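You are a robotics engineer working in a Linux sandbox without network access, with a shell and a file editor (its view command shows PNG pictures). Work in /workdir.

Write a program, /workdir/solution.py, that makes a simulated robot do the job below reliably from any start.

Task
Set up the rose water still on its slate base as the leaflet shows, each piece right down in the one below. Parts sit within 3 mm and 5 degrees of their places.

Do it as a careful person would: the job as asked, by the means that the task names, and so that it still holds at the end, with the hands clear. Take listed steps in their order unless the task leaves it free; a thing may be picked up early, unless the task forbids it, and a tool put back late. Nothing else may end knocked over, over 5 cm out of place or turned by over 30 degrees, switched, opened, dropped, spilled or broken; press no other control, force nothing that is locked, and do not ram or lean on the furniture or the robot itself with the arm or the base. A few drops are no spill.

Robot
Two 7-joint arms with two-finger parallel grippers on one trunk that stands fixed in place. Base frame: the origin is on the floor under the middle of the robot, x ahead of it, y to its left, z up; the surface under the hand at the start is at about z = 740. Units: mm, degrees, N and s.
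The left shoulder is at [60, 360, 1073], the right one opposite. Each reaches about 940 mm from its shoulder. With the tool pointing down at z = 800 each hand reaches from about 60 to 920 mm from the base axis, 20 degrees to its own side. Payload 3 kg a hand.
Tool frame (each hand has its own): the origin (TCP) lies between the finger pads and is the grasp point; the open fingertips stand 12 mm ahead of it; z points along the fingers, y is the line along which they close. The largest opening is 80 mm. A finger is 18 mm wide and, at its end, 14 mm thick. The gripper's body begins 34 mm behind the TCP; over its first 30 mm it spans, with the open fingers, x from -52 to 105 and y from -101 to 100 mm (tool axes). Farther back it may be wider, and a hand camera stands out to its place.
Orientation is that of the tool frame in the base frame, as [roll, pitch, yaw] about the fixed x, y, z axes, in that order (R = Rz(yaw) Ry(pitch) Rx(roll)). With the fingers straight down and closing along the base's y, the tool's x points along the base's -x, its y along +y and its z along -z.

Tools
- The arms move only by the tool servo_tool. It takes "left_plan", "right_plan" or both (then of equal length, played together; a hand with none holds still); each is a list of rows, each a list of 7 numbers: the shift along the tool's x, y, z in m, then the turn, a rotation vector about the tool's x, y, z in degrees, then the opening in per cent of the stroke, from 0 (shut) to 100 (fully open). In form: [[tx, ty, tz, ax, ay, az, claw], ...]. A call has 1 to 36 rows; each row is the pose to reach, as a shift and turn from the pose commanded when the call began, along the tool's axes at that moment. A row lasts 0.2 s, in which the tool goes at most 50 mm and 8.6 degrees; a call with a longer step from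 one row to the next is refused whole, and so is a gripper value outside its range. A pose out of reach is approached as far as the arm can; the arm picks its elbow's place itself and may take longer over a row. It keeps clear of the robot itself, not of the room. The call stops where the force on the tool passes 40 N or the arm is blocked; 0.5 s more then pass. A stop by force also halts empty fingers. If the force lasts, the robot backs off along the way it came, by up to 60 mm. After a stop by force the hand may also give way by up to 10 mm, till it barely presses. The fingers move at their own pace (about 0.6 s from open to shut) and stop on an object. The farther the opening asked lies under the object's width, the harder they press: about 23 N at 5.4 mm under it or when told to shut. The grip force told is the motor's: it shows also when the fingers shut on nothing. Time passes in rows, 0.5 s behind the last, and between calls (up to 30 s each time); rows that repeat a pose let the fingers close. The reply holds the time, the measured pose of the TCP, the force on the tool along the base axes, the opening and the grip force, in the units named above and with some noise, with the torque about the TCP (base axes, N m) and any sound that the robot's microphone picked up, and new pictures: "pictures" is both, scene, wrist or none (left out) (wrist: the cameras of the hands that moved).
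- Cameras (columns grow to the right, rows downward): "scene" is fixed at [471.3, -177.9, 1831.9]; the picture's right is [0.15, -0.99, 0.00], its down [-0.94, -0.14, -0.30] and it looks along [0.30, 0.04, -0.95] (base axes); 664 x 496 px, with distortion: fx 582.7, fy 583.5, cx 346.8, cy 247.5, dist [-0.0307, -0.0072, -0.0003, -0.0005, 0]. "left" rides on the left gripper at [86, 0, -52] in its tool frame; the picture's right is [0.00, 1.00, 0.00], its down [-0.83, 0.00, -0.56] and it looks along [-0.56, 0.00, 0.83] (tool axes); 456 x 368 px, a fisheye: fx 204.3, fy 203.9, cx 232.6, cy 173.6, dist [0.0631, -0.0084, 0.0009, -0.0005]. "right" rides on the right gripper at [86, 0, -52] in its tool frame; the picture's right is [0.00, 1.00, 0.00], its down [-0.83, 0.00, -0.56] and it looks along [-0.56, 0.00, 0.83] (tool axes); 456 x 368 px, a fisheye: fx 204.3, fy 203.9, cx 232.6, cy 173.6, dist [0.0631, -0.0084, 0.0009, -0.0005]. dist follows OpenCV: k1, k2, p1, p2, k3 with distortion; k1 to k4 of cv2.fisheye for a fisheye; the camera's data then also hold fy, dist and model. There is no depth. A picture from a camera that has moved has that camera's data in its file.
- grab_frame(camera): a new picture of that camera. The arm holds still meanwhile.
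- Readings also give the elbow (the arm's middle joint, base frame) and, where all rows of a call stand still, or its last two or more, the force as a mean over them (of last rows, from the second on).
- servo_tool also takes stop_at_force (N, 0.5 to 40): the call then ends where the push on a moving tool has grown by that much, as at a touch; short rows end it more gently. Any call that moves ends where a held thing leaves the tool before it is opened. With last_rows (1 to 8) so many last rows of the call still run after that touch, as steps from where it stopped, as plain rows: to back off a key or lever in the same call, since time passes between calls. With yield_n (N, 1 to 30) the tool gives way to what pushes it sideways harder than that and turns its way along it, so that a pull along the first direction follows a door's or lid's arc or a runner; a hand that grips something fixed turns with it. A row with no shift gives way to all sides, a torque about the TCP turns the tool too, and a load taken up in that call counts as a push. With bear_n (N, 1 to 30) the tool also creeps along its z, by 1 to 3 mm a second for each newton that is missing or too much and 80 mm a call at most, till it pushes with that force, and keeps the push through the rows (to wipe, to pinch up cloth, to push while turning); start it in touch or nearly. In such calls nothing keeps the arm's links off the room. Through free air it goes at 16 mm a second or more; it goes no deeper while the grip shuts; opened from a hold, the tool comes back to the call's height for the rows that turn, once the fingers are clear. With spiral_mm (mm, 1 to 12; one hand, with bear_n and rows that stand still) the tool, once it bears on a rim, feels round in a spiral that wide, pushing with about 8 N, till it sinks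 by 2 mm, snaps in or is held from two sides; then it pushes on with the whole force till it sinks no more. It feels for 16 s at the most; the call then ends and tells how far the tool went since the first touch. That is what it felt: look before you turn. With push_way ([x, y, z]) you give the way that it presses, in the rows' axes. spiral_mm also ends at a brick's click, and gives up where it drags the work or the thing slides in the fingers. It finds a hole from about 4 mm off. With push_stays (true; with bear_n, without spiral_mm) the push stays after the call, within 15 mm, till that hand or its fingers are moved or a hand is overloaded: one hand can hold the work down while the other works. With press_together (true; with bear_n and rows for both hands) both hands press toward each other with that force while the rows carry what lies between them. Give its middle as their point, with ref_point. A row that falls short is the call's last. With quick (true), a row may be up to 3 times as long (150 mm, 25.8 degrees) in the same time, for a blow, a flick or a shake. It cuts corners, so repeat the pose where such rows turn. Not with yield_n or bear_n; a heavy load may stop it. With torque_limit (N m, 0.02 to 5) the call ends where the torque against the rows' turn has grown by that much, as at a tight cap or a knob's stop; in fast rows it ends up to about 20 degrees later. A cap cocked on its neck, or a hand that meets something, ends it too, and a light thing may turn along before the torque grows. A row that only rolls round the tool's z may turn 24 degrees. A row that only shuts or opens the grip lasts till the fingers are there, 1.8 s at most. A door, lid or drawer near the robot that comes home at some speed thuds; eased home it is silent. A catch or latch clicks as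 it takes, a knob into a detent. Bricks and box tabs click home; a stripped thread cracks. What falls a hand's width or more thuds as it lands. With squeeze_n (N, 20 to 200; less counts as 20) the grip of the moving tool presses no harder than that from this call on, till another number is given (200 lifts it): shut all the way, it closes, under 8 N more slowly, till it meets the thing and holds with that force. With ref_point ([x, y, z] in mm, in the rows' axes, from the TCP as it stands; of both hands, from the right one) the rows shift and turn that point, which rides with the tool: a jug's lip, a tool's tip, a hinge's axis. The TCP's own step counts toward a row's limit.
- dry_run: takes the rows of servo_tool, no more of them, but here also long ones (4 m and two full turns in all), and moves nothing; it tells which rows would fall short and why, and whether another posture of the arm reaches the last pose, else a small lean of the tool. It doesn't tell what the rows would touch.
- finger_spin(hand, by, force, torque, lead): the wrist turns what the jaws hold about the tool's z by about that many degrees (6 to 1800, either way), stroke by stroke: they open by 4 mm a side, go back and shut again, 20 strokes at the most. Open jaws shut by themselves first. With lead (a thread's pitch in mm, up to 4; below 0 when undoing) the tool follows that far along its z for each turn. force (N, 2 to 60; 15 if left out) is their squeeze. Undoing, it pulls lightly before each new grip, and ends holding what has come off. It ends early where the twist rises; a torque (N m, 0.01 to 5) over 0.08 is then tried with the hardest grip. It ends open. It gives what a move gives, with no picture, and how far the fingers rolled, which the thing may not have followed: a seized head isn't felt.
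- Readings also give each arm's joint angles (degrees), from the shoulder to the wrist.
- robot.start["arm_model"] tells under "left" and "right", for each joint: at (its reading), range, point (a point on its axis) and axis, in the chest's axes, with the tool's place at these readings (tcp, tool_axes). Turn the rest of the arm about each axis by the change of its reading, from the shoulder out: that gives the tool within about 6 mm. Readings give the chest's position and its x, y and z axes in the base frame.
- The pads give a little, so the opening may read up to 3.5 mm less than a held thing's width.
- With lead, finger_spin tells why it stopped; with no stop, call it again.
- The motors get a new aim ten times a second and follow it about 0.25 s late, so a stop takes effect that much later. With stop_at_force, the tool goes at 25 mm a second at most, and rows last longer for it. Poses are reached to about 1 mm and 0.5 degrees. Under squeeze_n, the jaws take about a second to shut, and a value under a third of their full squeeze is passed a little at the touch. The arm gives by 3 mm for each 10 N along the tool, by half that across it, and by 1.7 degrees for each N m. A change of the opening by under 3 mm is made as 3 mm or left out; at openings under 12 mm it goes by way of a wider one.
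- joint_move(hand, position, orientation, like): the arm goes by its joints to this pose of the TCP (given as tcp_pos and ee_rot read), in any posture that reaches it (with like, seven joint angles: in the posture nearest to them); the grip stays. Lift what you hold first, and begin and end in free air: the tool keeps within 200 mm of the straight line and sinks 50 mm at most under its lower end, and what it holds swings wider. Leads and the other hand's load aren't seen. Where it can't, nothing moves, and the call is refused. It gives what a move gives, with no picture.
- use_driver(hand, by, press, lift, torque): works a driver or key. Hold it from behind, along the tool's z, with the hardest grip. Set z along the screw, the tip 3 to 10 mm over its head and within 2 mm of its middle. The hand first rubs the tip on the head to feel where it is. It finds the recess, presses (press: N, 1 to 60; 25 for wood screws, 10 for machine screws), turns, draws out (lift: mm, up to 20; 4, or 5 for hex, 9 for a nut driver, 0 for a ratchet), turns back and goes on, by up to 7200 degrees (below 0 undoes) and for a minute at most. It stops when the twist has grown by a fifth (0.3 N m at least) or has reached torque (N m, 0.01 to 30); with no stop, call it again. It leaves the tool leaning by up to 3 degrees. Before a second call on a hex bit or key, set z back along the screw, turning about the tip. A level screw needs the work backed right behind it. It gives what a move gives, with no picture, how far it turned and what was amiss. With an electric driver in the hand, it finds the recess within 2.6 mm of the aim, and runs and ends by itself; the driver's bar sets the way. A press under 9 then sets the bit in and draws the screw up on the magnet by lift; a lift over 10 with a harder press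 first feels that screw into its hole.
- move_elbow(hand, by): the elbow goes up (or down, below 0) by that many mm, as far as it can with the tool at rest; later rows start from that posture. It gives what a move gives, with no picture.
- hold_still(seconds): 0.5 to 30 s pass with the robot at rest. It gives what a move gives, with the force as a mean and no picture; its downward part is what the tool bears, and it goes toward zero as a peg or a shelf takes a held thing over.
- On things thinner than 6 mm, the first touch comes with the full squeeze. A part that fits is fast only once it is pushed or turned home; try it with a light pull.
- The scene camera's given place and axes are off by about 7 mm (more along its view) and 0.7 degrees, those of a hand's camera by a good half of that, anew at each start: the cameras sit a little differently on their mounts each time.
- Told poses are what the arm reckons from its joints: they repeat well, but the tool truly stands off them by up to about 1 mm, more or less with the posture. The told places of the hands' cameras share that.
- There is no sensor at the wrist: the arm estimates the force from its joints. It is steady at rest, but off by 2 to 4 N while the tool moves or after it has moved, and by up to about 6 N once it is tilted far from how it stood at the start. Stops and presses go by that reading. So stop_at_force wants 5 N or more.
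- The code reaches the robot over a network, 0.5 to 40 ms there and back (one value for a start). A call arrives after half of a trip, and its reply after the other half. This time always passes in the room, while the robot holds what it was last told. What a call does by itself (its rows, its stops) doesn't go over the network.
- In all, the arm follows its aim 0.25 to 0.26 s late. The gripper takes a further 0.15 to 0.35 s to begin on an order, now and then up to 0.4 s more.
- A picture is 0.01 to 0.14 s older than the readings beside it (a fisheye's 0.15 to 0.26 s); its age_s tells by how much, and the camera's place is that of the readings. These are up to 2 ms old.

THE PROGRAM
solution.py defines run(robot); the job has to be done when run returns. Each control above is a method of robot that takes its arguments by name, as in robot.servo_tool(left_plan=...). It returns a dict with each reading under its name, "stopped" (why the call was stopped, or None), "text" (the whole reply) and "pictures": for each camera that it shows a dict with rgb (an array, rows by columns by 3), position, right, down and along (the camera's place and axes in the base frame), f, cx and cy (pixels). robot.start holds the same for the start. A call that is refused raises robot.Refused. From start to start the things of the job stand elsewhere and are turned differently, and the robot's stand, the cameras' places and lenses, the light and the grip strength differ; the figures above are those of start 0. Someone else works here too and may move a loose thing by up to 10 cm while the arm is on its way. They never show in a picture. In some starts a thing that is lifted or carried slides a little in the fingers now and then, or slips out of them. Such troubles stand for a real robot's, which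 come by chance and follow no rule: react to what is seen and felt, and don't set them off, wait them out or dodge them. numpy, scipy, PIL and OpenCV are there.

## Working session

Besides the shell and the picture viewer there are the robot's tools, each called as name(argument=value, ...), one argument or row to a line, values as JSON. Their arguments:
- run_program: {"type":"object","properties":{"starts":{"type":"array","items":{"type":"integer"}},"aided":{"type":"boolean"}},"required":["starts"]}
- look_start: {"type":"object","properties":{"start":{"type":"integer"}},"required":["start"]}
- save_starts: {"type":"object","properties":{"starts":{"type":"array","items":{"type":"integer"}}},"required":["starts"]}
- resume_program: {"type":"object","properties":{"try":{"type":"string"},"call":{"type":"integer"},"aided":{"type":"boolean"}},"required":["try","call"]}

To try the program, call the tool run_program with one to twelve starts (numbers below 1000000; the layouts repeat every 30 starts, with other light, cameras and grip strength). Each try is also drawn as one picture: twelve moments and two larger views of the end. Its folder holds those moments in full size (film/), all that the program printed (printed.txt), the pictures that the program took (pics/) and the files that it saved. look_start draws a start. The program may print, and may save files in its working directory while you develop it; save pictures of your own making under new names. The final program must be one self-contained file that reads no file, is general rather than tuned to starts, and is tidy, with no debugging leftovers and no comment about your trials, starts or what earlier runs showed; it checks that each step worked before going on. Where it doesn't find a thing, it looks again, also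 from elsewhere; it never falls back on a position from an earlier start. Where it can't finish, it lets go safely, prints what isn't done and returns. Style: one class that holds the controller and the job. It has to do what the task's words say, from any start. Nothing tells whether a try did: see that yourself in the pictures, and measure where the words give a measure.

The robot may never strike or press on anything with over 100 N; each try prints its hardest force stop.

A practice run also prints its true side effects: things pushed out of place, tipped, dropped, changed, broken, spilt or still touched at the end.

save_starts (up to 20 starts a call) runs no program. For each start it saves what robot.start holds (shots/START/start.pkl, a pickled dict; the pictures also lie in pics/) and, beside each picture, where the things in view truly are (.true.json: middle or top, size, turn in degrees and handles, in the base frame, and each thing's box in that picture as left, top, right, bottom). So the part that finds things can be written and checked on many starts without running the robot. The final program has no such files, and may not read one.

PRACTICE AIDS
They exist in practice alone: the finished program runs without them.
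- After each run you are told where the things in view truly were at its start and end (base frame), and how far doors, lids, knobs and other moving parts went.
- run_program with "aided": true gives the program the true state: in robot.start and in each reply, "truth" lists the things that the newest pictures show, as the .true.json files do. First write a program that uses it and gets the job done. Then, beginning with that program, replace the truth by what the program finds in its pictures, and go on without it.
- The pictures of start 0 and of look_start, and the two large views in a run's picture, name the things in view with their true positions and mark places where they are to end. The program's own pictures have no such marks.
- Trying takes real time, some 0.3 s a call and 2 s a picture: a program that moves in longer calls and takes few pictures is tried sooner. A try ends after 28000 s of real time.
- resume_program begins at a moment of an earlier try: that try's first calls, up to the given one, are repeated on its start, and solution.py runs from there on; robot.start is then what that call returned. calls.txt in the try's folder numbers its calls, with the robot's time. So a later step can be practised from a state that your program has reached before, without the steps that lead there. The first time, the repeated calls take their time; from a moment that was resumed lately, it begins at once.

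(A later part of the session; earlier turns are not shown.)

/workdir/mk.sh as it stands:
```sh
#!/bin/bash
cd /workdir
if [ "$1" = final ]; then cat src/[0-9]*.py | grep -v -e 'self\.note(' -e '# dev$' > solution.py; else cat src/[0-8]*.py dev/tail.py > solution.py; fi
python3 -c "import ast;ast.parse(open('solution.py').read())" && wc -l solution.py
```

```bash
cd /workdir; cat src/2see.py
```

```text
    # ---------------------------------------------------------------- shapes

    @staticmethod
    def build_shape(rims=(), walls=(), solid=(), boxes=(), tube=None, sheet=None, rings=(), marks=()):
        """Turns an entry of SHAPES into edge points, skin points and colour probes."""
        creases, ways, skin, flanks = [np.zeros((0, 3))], [np.zeros((0, 3))], [], [np.zeros((0, 4))]
        for r, z in rims:
            creases.append(circle(r, z, max(20, int(2.5 * r))))
            ways.append(unit(np.cross(UP, creases[-1])))
            skin += [circle(q, z, int(2 * q) + 1) for q in np.arange(r, 0, -3)]
        for wall in walls:
            points, way = along(wall, 2.5)
            flanks.append(np.c_[points, way[:, 1], -way[:, 0]])
            skin += [circle(r, z, int(2 * r) + 1) for r, z in points]
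        lines = []
        for x0, x1, y0, y1, z0, z1 in boxes:
            corners = [(x0, y0), (x1, y0), (x1, y1), (x0, y1), (x0, y0)]
            lines += [[(*c, z) for c in corners] for z in (z0, z1)]
            lines += [[(*c, z0), (*c, z1)] for c in corners[:4]]
            skin.append(box_skin((x0, x1, y0, y1, z0, z1), 3))
        if sheet:
            w, back, high = sheet[0] / 2, *sheet[1:]
            lines.append([(-w, back, high), (-w, 0, 0), (w, 0, 0), (w, back, high)])
            skin += [along([(x, 0, 0), (x, back, high)], 5)[0] for x in np.arange(-w, w + 1, 3)]
        for line in lines:
            points, way = along(line, 5)
            creases.append(points)
            ways.append(way)
        if tube:
            tube = along([(x, 0, z) for x, z in tube], 2)
            skin += [tube[0] + TUBE_RADIUS * s * axis for axis in np.eye(3) for s in (-1, 1)]
        section = np.zeros((4 * 130, 4 * 60), np.uint8)
        for outline in solid:
            cv2.fillPoly(section, [np.int32(np.round(4 * np.array(outline)))], 1)
        section = ndimage.binary_erosion(np.pad(section, ((0, 0), (4, 0)), 'edge'), np.ones((5, 5)))[:, 4:]
        probes = [(colour, weight, circle(r, z, 8)) for colour, weight, r, z in rings]
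        probes += [(colour, weight, np.array([(x, y, z) for x in xs for y in ys], float))
                   for colour, weight, xs, ys, z in marks]
        skin = np.vstack(skin)
        middle = (skin.min(0) + skin.max(0)) / 2
        return Record(creases=np.vstack(creases), ways=np.vstack(ways), flanks=np.vstack(flanks), tube=tube,
                      section=section if solid else None, boxes=np.array(boxes, float), probes=probes,
                      skin=skin, middle=middle, size=np.linalg.norm(skin - middle, axis=1).max(),
                      radius=np.hypot(skin[:, 0], skin[:, 1]).max(), height=skin[:, 2].max(),
                      round=not (len(boxes) or tube or sheet))

    def thing(self, name, p, R=np.eye(3)):
        return Record(name=name, shape=self.shapes[name], p=np.array(p, float), R=R, match=0.0, seen=0)

    def copy(self, thing):
        return self.thing(thing.name, thing.p, thing.R)

    @staticmethod
    def centre(thing):
        return thing.p + thing.R @ thing.shape.middle

    @staticmethod
    def screened(thing, points, eye):
        """Tells for each point whether the thing stands between it and the eye."""
        shape, hidden = thing.shape, np.zeros(len(points), bool)
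        if shape.section is None and not len(shape.boxes):
            return hidden
        start = (points - thing.p) @ thing.R
        way = unit((eye - points) @ thing.R)
        nearest = ((shape.middle - start) * way).sum(1)
        miss = np.linalg.norm(start + way * nearest[:, None] - shape.middle, axis=1)
        near = (miss < shape.size) & (nearest > -shape.size)
        start, way, nearest = start[near], way[near], nearest[near]
        hit = np.zeros(len(start), bool)
        for box in shape.boxes:
            ends = np.stack([box[::2] + .3 - start, box[1::2] - .3 - start]) / (way + 1e-9)
            hit |= np.maximum(ends.min(0).max(1), 0) < ends.max(0).min(1)
        if shape.section is not None:
            t = np.maximum(nearest - shape.size, 1)[:, None] + np.arange(0, 2 * shape.size, 1.0)
            q = start[:, None] + way[:, None] * t[..., None]
            r, z = np.int32(4 * np.hypot(q[..., 0], q[..., 1]) + .5), np.int32(4 * q[..., 2] + .5)
            hit |= shape.section[np.clip(z, 0, 519), np.minimum(r, 239)].any(1)
        hidden[near] = hit
        return hidden

    @staticmethod
    def contour(thing, eye):
        """Points and directions of the edges that the thing would show to the eye if it were clear."""
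        shape = thing.shape
        local = (eye - thing.p) @ thing.R
        points, ways = [shape.creases], [shape.ways]
        r, z, out, up = shape.flanks.T
        cosine = (r - up * (local[2] - z) / out) / max(np.hypot(*local[:2]), 1e-6)
        r, z, out, up, cosine = (v[np.abs(cosine) < 1] for v in (r, z, out, up, cosine))
        for side in (-1, 1):
            a = np.arctan2(local[1], local[0]) + side * np.arccos(cosine)
            points.append(np.c_[r * np.cos(a), r * np.sin(a), z])
            ways.append(unit(np.cross(np.c_[out * np.cos(a), out * np.sin(a), up], points[-1] - local)))
        if shape.tube:
            centres, tangents = shape.tube[0] - local, shape.tube[1]
            across = unit(np.cross(tangents, centres))
            normals = np.vstack([c * across + s * np.cross(unit(centres), across) for c, s, _ in circle(1, 0, 16)])
            rays = np.tile(centres, (16, 1)) + TUBE_RADIUS * normals
            outer = ((centres ** 2).sum(1) - (unit(rays) @ centres.T) ** 2).min(1) > (TUBE_RADIUS - .1) ** 2
            points.append(rays[outer] + local)
            ways.append(unit(np.cross(normals, rays))[outer])
        return np.vstack(points) @ thing.R.T + thing.p, np.vstack(ways) @ thing.R.T

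    # ---------------------------------------------------------------- pictures

    def make_view(self, hand, picture, tool, gap):
        tone = cv2.GaussianBlur(picture['rgb'].astype(np.float32), (0, 0), .7)
        gx, gy = (cv2.Sobel(tone, cv2.CV_32F, *d, scale=1 / 8) for d in ((1, 0), (0, 1)))
        scale = 4 + .06 * cv2.GaussianBlur(tone.mean(2), (0, 0), 2)
        tensor = np.dstack([(gx * gx).sum(2), (gx * gy).sum(2), (gy * gy).sum(2)]) / scale[..., None] ** 2
        u, _, vt = np.linalg.svd(np.array([picture[k] for k in ('right', 'down', 'along')], float).T)
        return Record(hand=hand, picture=picture, tool=tool, gap=gap, tone=tone, scale=scale, tensor=tensor,
                      p=np.array(picture['position'], float), R=u @ vt, mount=self.mount[hand], colours=None)

    @staticmethod
    def camera(view):
        return view.p + view.R @ view.mount[:3], view.R @ spin(view.mount[3:])

    def project(self, view, points):
        eye, axes = self.camera(view)
        q = (points - eye) @ axes
        r = np.hypot(q[..., 0], q[..., 1]) + 1e-9
        angle = np.arctan2(r, q[..., 2])
        picture, square = view.picture, angle * angle
        k = picture['dist']
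        scale = angle * (1 + square * (k[0] + square * (k[1] + square * (k[2] + square * k[3])))) / r
        return np.stack([q[..., 0] * scale * picture['f'] + picture['cx'],
                         q[..., 1] * scale * picture['fy'] + picture['cy']], -1)

    def in_sight(self, view, points, uv):
        """Tells which points lie in the picture and not behind the camera's own hand."""
        rows, columns = view.scale.shape
        u, v = uv[..., 0], uv[..., 1]
        seen = (u > 4) & (u < columns - 5) & (v > 4) & (v < rows - 5)
        seen &= np.hypot(u - view.picture['cx'], v - view.picture['cy']) < 222
        p, R = view.tool
        eye = (self.camera(view)[0] - p) @ R
        ray = (points - p) @ R - eye
        back = np.maximum(-ray[..., 0], 1e-6)
        seen &= ray[..., 2] > .38 * back
        for x in (-11, 11):
            t = (eye[0] - x) / back
            y, z = np.abs(eye[1] + ray[..., 1] * t) - view.gap / 2, eye[2] + ray[..., 2] * t
            seen &= ~((t < 1.15) & (z < 15) & (y > -2.5) & (y < 31 - 13 * ramp(z, -25, 0)))
        return seen

    def edges(self, view, thing, others):
        """The thing's visible edges: their points, places in the picture and normals there."""
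        eye = self.camera(view)[0]
        points, ways = self.contour(thing, eye)
        keep = self.in_sight(view, points, self.project(view, points))
        for screen in [thing] + [o for o in others if o is not thing]:
            keep[keep] = ~self.screened(screen, points[keep], eye)
        points, ways = points[keep], ways[keep]
        uv = self.project(view, points)
        way = unit(self.project(view, points + .2 * ways) - uv)
        return points, uv, np.c_[way[:, 1], -way[:, 0]]

    @staticmethod
    def nearest_edge(view, uv, normal, reach):
        """Offset in pixels to the likeliest edge along each normal, and a weight for it."""
        steps = np.arange(-reach - 1, reach + 1.01, .5)
        line = uv[:, None] + steps[:, None] * normal[:, None]
        side = np.c_[-normal[:, 1], normal[:, 0]][:, None]
        profile = sum(sample(view.tone, line + k * side, cv2.INTER_CUBIC) for k in (-1, 0, 1)) / 3
        slope = np.linalg.norm(profile[:, 2:] - profile[:, :-2], axis=2) / sample(view.scale, uv[:, None])
        a, b, c, steps = slope[:, :-2], slope[:, 1:-1], slope[:, 2:], steps[2:-2]
        merit = np.where((b >= a) & (b > c), b / (b + 1) * np.exp(-.5 * (steps / (.6 * reach)) ** 2), 0)
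        best = np.arange(len(uv)), merit.argmax(1)
        a, b, c, found = a[best], b[best], c[best], merit[best] > 0
        offset = steps[best[1]] + .25 * (a - c) / np.minimum(a - 2 * b + c, -1e-6)
        return offset * found, b * b / (b * b + .6) * found

    # ---------------------------------------------------------------- measuring

    def slide(self, views, thing, others, span, step, axes=np.eye(3)[:2]):
        """Shifts the thing within a span to where its edges lie best on those of the pictures."""
        line = np.arange(-span, span + 1e-6, step)
        shifts = np.stack(np.meshgrid(*[line] * len(axes)), -1).reshape(-1, len(axes)) @ axes
        merit = np.zeros(len(shifts))
        for view in views:
            points, uv, normal = (a[::2] for a in self.edges(view, thing, others))
            if len(points):
                flow = np.stack([self.project(view, points + e) - uv for e in np.eye(3)])
                xx, xy, yy = np.moveaxis(sample(view.tensor, uv + np.tensordot(shifts, flow, 1)), -1, 0)
                across = xx * normal[:, 0] ** 2 + 2 * xy * normal.prod(1) + yy * normal[:, 1] ** 2
                slope = np.sqrt(np.maximum(across - 2 * (xx + yy - across), 0))
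                merit += (slope / (slope + 1)).sum(1)
        merit *= 1 - .1 * (shifts ** 2).sum(1) / span ** 2
        if merit.any():
            thing.p = thing.p + shifts[merit.argmax()]

    def fit(self, views, things, others, slack=STANDING, reaches=(3, 3, 2, 2), frame=None, mount=None,
            mount_slack=MOUNT):
        """Fits poses to the pictures' edges, and with them a camera's mount if one is given.

        The slack counts along the axes of frame and about its origin, else about each thing's own.
        Leaves in thing.match the share of its edges that were found, in thing.seen their number.
        """
        spread = np.r_[np.tile(slack, len(things)), () if mount is None else mount_slack]
        stiffness = 10 / np.maximum(spread, 1e-4) ** 2
        total = np.zeros(len(spread))
        for reach in reaches:
            rows, offsets, weights = [], [], []
            for i, thing in enumerate(things):
                pivot, axes = frame or (thing.p, np.eye(3))
                thing.seen, found = 0, 0.0
                for view in views:
                    points, uv, normal = self.edges(view, thing, others)
                    if len(points) < 4:
                        continue
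                    offset, weight = self.nearest_edge(view, uv, normal, reach)
                    flow = np.stack([((self.project(view, points + .01 * e) - uv) * normal).sum(1) / .01
                                     for e in np.eye(3)], 1)
                    row = np.zeros((len(points), len(spread)))
                    row[:, 6 * i:6 * i + 6] = np.c_[flow @ axes, np.radians(np.cross(points - pivot, flow)) @ axes]
                    if view.mount is mount:
                        eye, lens = self.camera(view)
                        row[:, -6:] = -np.c_[flow @ lens, np.radians(np.cross(points - eye, flow)) @ lens]
                    rows.append(row)
                    offsets.append(offset)
                    weights.append(weight)
                    thing.seen += len(points)
                    found += (weight / (1 + offset ** 4)).sum()
                thing.match = found / max(thing.seen, 20)
            if not rows:
                return
            rows, offsets, weights = np.vstack(rows), np.concatenate(offsets), np.concatenate(weights)
            change = np.zeros(len(spread))
            for _ in range(5):
                w = weights / (1 + ((offsets - rows @ change) / (.3 * reach)) ** 2)
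                change = np.linalg.solve(rows.T @ (rows * w[:, None]) + np.diag(stiffness),
                                         rows.T @ (w * offsets) - stiffness * total)
            total += change
            for i, thing in enumerate(things):
                pivot, axes = frame or (thing.p, np.eye(3))
                rotation = spin(axes @ change[6 * i + 3:6 * i + 6])
                thing.p = pivot + rotation @ (thing.p - pivot) + axes @ change[6 * i:6 * i + 3]
                thing.R = rotation @ thing.R
            if mount is not None:
                mount += change[-6:]

    def settle(self, views, thing, others, span):
        """Measures a thing that rests at a known height, from a rough place."""
        self.slide(views, thing, others, span, span / 12)
        slack = TURNED if not thing.shape.round else STANDING if is_upright(thing) else LYING
        self.fit(views, [thing], others, slack, (4, 3, 2, 2))

    def best_pose(self, views, trials, others, span, axes=np.eye(3)[:2], slack=LOOSE):
        """Measures a thing that may be anyhow, from several guesses."""
        for trial in trials:
            self.slide(views, trial, others, span, min(2, span / 6), axes)
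            self.fit(views, [trial], others, slack, (5, 4, 3, 2, 2))
        return max(trials, key=lambda t: t.match)

    def trace_pipe(self, views, guess, span, frame=None, ground=None):
        """Lays the pipe's centre line along the copper streak in the pictures, within a span about a guess.

        The span counts as a fit's slack does. With a height map as its ground, the pipe has to rest on that;
        without one, it stays at the guess unless the pictures speak against it.
        """
        (pivot, axes), depths = frame or (self.centre(guess), np.eye(3)), []
        line = guess.p + guess.shape.tube[0][1::2] @ guess.R.T - pivot
        for view in views:
            copper = np.uint8(ndimage.binary_fill_holes(self.colour_maps(view)['copper'] > .5))
            inside, outside = (cv2.distanceTransform(mask, cv2.DIST_L2, 5) for mask in (copper, 1 - copper))
            depths.append(np.dstack([inside - outside, ndimage.maximum_filter(inside, 11)]) / view.picture['f'])

        def misfit(changes):
            points = pivot + (axes @ changes[:3]).T[:, None] + line @ spin(-(axes @ changes[3:]).T)
            total = .0005 * np.abs(changes).sum(0)
            if ground is not None:
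                lift = points[..., 2] - TUBE_RADIUS - ground[self.map_cells(points)]
                total = .5 * ramp(lift, 0, -4).mean(1) + .05 * ramp(lift.mean(1), 0, 8)
            for view, depth in zip(views, depths):
                uv = self.project(view, points)
                inset, girth = np.moveaxis(sample(depth, uv), -1, 0) * np.linalg.norm(points - view.p, axis=-1)
                miss = np.maximum(1 - 4 / np.maximum(4 + TUBE_RADIUS - inset, 4), .55 * ramp(girth - TUBE_RADIUS, 2, 4))
                total += np.where(self.in_sight(view, points, uv), miss, .55).mean(1) / len(views)
            return total

        best = differential_evolution(misfit, [(-s, s) for s in span], x0=np.zeros(6), maxiter=80, popsize=20, tol=0,
                                      recombination=.9, seed=0, polish=False, updating='deferred', vectorized=True)
        swing = spin(axes @ best.x[3:])
        pipe = self.thing('pipe', pivot + axes @ best.x[:3] + swing @ (guess.p - pivot), swing @ guess.R)
        pipe.match = .8 - best.fun
        return pipe

    def trace_held_pipe(self, views):
        """The held pipe as the pictures show it; it can slide through the fingers and roll in them."""
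        pipe, (p, R) = self.copy(self.held.part), self.pose(self.held.hand)
        points, ways = (values @ pipe.R.T for values in pipe.shape.tube)
        k = np.linalg.norm(points + pipe.p - p, axis=1).argmin()
        pipe.p += R[:, 1] * ((p - pipe.p - points[k]) @ R[:, 1])
        aside = unit(np.cross(ways[k], R[:, 1]))
        frame = pipe.p + points[k], np.c_[ways[k], np.cross(aside, ways[k]), aside]
        return self.trace_pipe(views, pipe, (15, 1.5, 10, 25, 25, 6), frame)

    def pipe_pose(self, views, guess, others):
        """Measures the pipe in its own plane, widely around the guess."""
        middle, trials = self.centre(guess), []
        for tilt in (0, 6, -6, 12, -12, 20, -20):
            R = guess.R @ turn('y', tilt)
            trials.append(self.thing('pipe', middle - R @ guess.shape.middle, R))
        return self.best_pose(views, trials, others, 36, guess.R.T[::2])

    def best_views(self, views, thing, count=3):
        """The nearest views that have the thing in sight."""
        points = thing.shape.skin[::40] @ thing.R.T + thing.p
        sight = [self.in_sight(v, points, self.project(v, points)).mean() for v in views]
        cost = [np.linalg.norm(v.p - self.centre(thing)) / (s + .01) for v, s in zip(views, sight)]
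        return [views[i] for i in np.argsort(cost)[:count] if sight[i] > .3]

    # ---------------------------------------------------------------- finding

    def colour_maps(self, view):
        """How well each pixel suits each colour class, with the table's wood as the reference."""
        if view.colours is None:
            log = np.log(view.tone + 6)
            traits = np.dstack([log[..., 0] - log[..., 1], log[..., 1] - log[..., 2], log.mean(2)])
            x, y = np.meshgrid(np.arange(540, 900, 10.), np.arange(-560, 700, 10.))
            table = np.c_[x.ravel(), y.ravel(), np.full(x.size, TABLE)]
            uv = self.project(view, table)
            wood = sample(traits, uv[self.in_sight(view, table, uv)][None])[0]
            wood = wood[wood[:, 2] > np.percentile(wood[:, 2], 35)]
            warm, yellow, light = np.moveaxis(traits - np.median(wood, 0), -1, 0)
            grey = ramp(warm + yellow + .2 * np.minimum(light, 0), -.07, -.2) * ramp(warm, .2, .1)
            view.colours = dict(
                copper=ramp(warm, .15, .3), red=ramp(warm - yellow, .5, 1.0), grey=grey,
                brass=ramp(yellow - warm, .08, .25) * ramp(yellow, .05, .2),
                white=grey * ramp(light, -.5, -.1), slate=grey * ramp(light, -.2, -.45),
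                dark=ramp(light, -.9, -1.4) * ramp(warm, .3, .15), shade=ramp(light, -.4, -1.0))
        return view.colours

    def colour_layers(self, views):
        """A function that gives a colour's mean over the views on the grid at a height."""
        layers = {}
        cells = np.stack(np.meshgrid(*map(np.arange, GRID_SIZE), indexing='ij'), -1) * GRID_STEP + GRID_ORIGIN

        def layer(colour, z):
            level = int(round((z - TABLE) / 8))
            if level not in layers:
                points = np.dstack([cells, np.full(GRID_SIZE, TABLE + 8 * level)])
                sums, total = {}, .05
                for view in views:
                    uv = self.project(view, points)
                    near = ramp(np.linalg.norm(points - view.p, axis=-1), 700, 350)
                    weight = np.float32(self.in_sight(view, points, uv) * near)
                    total = total + weight
                    for name, image in self.colour_maps(view).items():
                        sums[name] = sums.get(name, 0) + weight * sample(image, uv)
                layers[level] = {name: np.pad(value / total, 60) for name, value in sums.items()}
            return layers[level][colour]
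        return layer

    def candidates(self, layer, name, stances, count, probes=None):
        """The likeliest poses of a thing by colour. A stance is a height and an orientation."""
        probes = probes or self.shapes[name].probes
        best, choice = np.zeros(GRID_SIZE, np.float32), np.zeros(GRID_SIZE, int)
        for k, (z, R) in enumerate(stances):
            merit = np.zeros_like(best)
            for colour, weight, points in probes:
                for x, y, height in points @ R.T:
                    i, j = 60 + int(round(x / GRID_STEP)), 60 + int(round(y / GRID_STEP))
                    merit += weight / len(points) * layer(colour, z + height)[i:i + GRID_SIZE[0], j:j + GRID_SIZE[1]]
            choice[merit > best] = k
            best = np.maximum(best, merit)
        best /= sum(weight for _, weight, _ in probes if weight > 0)
        peaks = np.argwhere((best == ndimage.maximum_filter(best, 15)) & (best > .1))
        things = []
        for i, j in sorted(peaks, key=lambda cell: -best[tuple(cell)])[:count]:
            z, R = stances[choice[i, j]]
            things.append(self.thing(name, (*(GRID_ORIGIN + GRID_STEP * np.array([i, j])), z), R))
            things[-1].colour = best[i, j]
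        return things

    @staticmethod
    def find_table_end(layer):
        """The y at which the table's wood gives way to the wall on the right."""
        grey = layer('grey', TABLE)[60 + 15:60 + 85, 60:60 + GRID_SIZE[1]].mean(0)
        y = GRID_ORIGIN[1] + GRID_STEP * np.arange(GRID_SIZE[1])
        return max(y[(grey > .6) & (y < -480)], default=y[0])

    @staticmethod
    def stances(name):
        """Heights and orientations in which a thing may stand on the table."""
        if name == 'leaflet':
            return [(TABLE, turn('z', a)) for a in range(-130, -50, 3)]
        if name in ('slate', 'pipe'):
            return [(TABLE + PIPE_IN_REST * (name == 'pipe'), turn('z', a)) for a in range(0, 360, 5)]
        return [(TABLE + z, np.eye(3)) for z in ((0, COOLER_IN_BLOCK) if name == 'coil cooler' else (0,))]

    def is_free(self, thing, others):
        """Tells whether a thing can stand there, given the others."""
        middle = self.centre(thing)
        if middle[0] < TABLE_FRONT or middle[1] < self.table_end + 20:
            return False
        if thing.name in PARTS and (middle[0] > 1010 or middle[1] > 620):
            return False
        for other in others:
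            x, y, _ = (middle - other.p) @ other.R
            if other.name == 'leaflet':
                taken = abs(x) < 225 and y > -10
            elif len(other.shape.boxes):
                x0, x1, y0, y1 = other.shape.boxes[0, :4] + (-10, 10, -10, 10)
                taken = x0 < x < x1 and y0 < y < y1 and thing.p[2] < TABLE + 5
            else:
                taken = (other.shape.round and (other.name not in RINGS or thing.p[2] < TABLE + 5)
                         and np.linalg.norm(middle - self.centre(other)) < other.shape.radius + 25)
            if taken:
                return False
        return True

    def trust(self, thing, views):
        """A factor under 1 for a find that one view alone shows, or that a closer look did not bear out."""
        misses = sum(miss.name == thing.name and np.linalg.norm(self.centre(miss) - self.centre(thing)) < 30
                     for miss in self.misses)
        return .85 ** misses * (1 if len(views) > 1 else .6)

    def search(self, views, layer, name, others, stances=None, keep=1):
        """The best few places of a thing, by colour and then by outline."""
        found = [c for c in self.candidates(layer, name, stances or self.stances(name), 60)
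                 if self.is_free(c, others)][:5]
        for i, thing in enumerate(found):
            near, trials = self.best_views(views, thing), [thing]
            if name == 'cooler block':
                trials = [self.thing(name, thing.p, turn('z', a)) for a in range(0, 90, 15)]
            elif name == 'coil cooler' and not stances:
                trials = [self.thing(name, (*thing.p[:2], z), R) for z, R in self.stances(name)]
            for trial in trials:
                self.settle(near, trial, others, 9)
            found[i] = max(trials, key=lambda t: t.match)
            found[i].colour = thing.colour
            found[i].match *= self.trust(found[i], near)
        return sorted(found, key=lambda t: -t.match * t.colour)[:keep]

    def laid(self, name, middle, R, heights=None):
        """The part so turned, with its middle over a point, let down on the table or on a height map."""
        part = self.thing(name, np.r_[middle[:2], 0] - R @ self.shapes[name].middle, R)
        points = part.shape.skin @ R.T + part.p
        part.p[2] += ((TABLE if heights is None else heights[self.map_cells(points)]) - points[:, 2]).max()
        return part

    def brass_end_up(self, views, cooler):
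        """Turns the cooler's pose end for end if its brass spout shows at the foot; the outline cannot tell."""
        ends, lead = cooler.p + np.outer((3, cooler.shape.height - 3), cooler.R[:, 2]), 0
        for view in views:
            eye, uv, colours = self.camera(view)[0], self.project(view, ends), self.colour_maps(view)
            seen = self.in_sight(view, ends, uv) & ~self.screened(cooler, ends + 13 * unit(eye - ends), eye)
            lead += (sample(colours['brass'] - colours['copper'], uv[None])[0] * seen) @ (-1, 1)
        self.note('brass %.2f' % lead)
        if lead < 0:
            cooler.p, cooler.R = cooler.p + cooler.shape.height * cooler.R[:, 2], cooler.R @ turn('x', 180)

    def rough_places(self, guesses, others, about, count=3):
        """The first few guesses that lie apart from each other, in free places, and near the given place if any."""
        chosen = []
        for guess in guesses:
            middle = self.centre(guess)
            if (middle[0] < 930 and self.is_free(guess, others)
                    and (about is None or np.linalg.norm((middle - about)[:2]) < 130)
                    and all(np.linalg.norm(middle - self.centre(other)) > 50 for other in chosen)):
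                chosen.append(guess)
        return chosen[:count]

    def search_fallen(self, views, layer, name, others, about=None):
        """Likely poses of a part that may have fallen anyhow, on the whole table or about a place."""
        if name == 'pipe':
            return self.search_fallen_pipe(views, layer, others, about)
        ways = [np.eye(3)] + [turn('z', yaw) @ turn('y', tilt) for tilt in TILTS[name].resting
                              for yaw in np.arange(0, 360, 12 / np.sin(np.radians(tilt)))]
        stances = [(self.laid(name, UP, R).p[2] + lift, R) for R in ways[::2] for lift in (0, 16)]
        heights = self.height_map([t for t in others if t.name in ('slate', 'cooler block', 'tea light', *RINGS)])
        found = []
        for guess in self.rough_places(self.candidates(layer, name, stances, 60), others, about):
            near = self.best_views(views, guess)
            trials = [self.laid(name, self.centre(guess), R, heights) for R in ways]
            for trial in trials:
                self.slide(near, trial, others, 20, 2.5)
                self.fit(near, [trial], others, LYING, (5, 3))
            found.append(self.best_pose(near, sorted(trials, key=lambda t: -t.match)[:8], others, 6))
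            found[-1].match *= self.trust(found[-1], near)
            if name == 'coil cooler' and has_fallen(found[-1]):
                self.brass_end_up(near, found[-1])
            if found[-1].match > SURE_MATCH + .08:
                break
        return found

    def search_fallen_pipe(self, views, layer, others, about):
        """Likely poses of the pipe, lying flat, propped up or back in its rest."""
        points, ways = (values[3::8] for values in self.shapes['pipe'].tube)
        beside = 13 * np.cross(ways, (0, 1, 0))
        probes = [('copper', 1, points), ('copper', -.5, points + beside), ('copper', -.5, points - beside)]
        turns = [turn('z', yaw) @ turn('x', tilt) for yaw in range(0, 360, 10) for tilt in range(-120, 121, 30)]
        stances = [(self.laid('pipe', UP, R).p[2] + lift, R) for R in turns for lift in (0, 12, 26)]
        guesses = self.rough_places(self.candidates(layer, 'pipe', stances, 60, probes), [], about, 8)
        guesses += [self.thing('pipe', t.p + PIPE_IN_REST * UP, t.R) for t in others if t.name == 'pipe rest']
        ground, found = self.height_map([self.things['slate']]), []
        for guess in guesses:
            near = self.best_views(views, guess)
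            for _ in range(2 if near else 0):
                guess = self.trace_pipe(near, guess, (30,) * 6, ground=ground)
                guess.match *= self.trust(guess, near)
                found.append(guess)
        return found
```

```bash
cd /workdir; ./mk.sh final; grep -n -e 'note' -e '# dev' -e 'open(' -e 'pickle' -e 'truth' solution.py; awk 'length>120' solution.py | wc -l; python3 -m pyflakes solution.py 2>&1 | head; grep -n '#' solution.py | grep -v -e '-----' | cut -c1-160
```

```text
1956 solution.py
0
python3.13: No module named pyflakes
17:UNSEEN_RIGHT = -575.0  # The arms keep left of this y till the table's right end has been seen.
22:# Shapes in their own frame, with the origin under the middle of the foot.
23:#   rims: visible circles (r, z); walls: outlines (r, z) that show as silhouettes;
24:#   solid: opaque sections (r, z); boxes: (x0, x1, y0, y1, z0, z1); tube: centre line (x, z);
25:#   rings: (colour, weight, r, z) and marks: (colour, weight, xs, ys, z) are colour probes.
103:# The leaflet's order. For each part: the piece that it goes into, the height of its foot over that
104:# piece's foot, and how deep it goes in.
111:# Heights and widths at which a thing is gripped, the surest first; further ones for a thing that has fallen or is
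112:# hemmed in; the hardest squeeze for it in N.
123:# For each part: the tilt from which it settles upright when let go, those in which it lies on the table, and those
124:# in which it may come to rest against other things.
136:# Places on the pipe for the fingers, each with the way that the tube runs there.
152:# Offsets along and across the camera's view at which a part that does not go in is tried.
156:# The hand behind the fingers, as boxes in the tool frame.
162:# Grid of the obstacles' height map: first cell, spacing, cells along x and y.
165:# Grid of the colour search: first cell, spacing, cells along x and y.
168:# Standard deviations of a fit: shifts along, then turns about the three axes.
```

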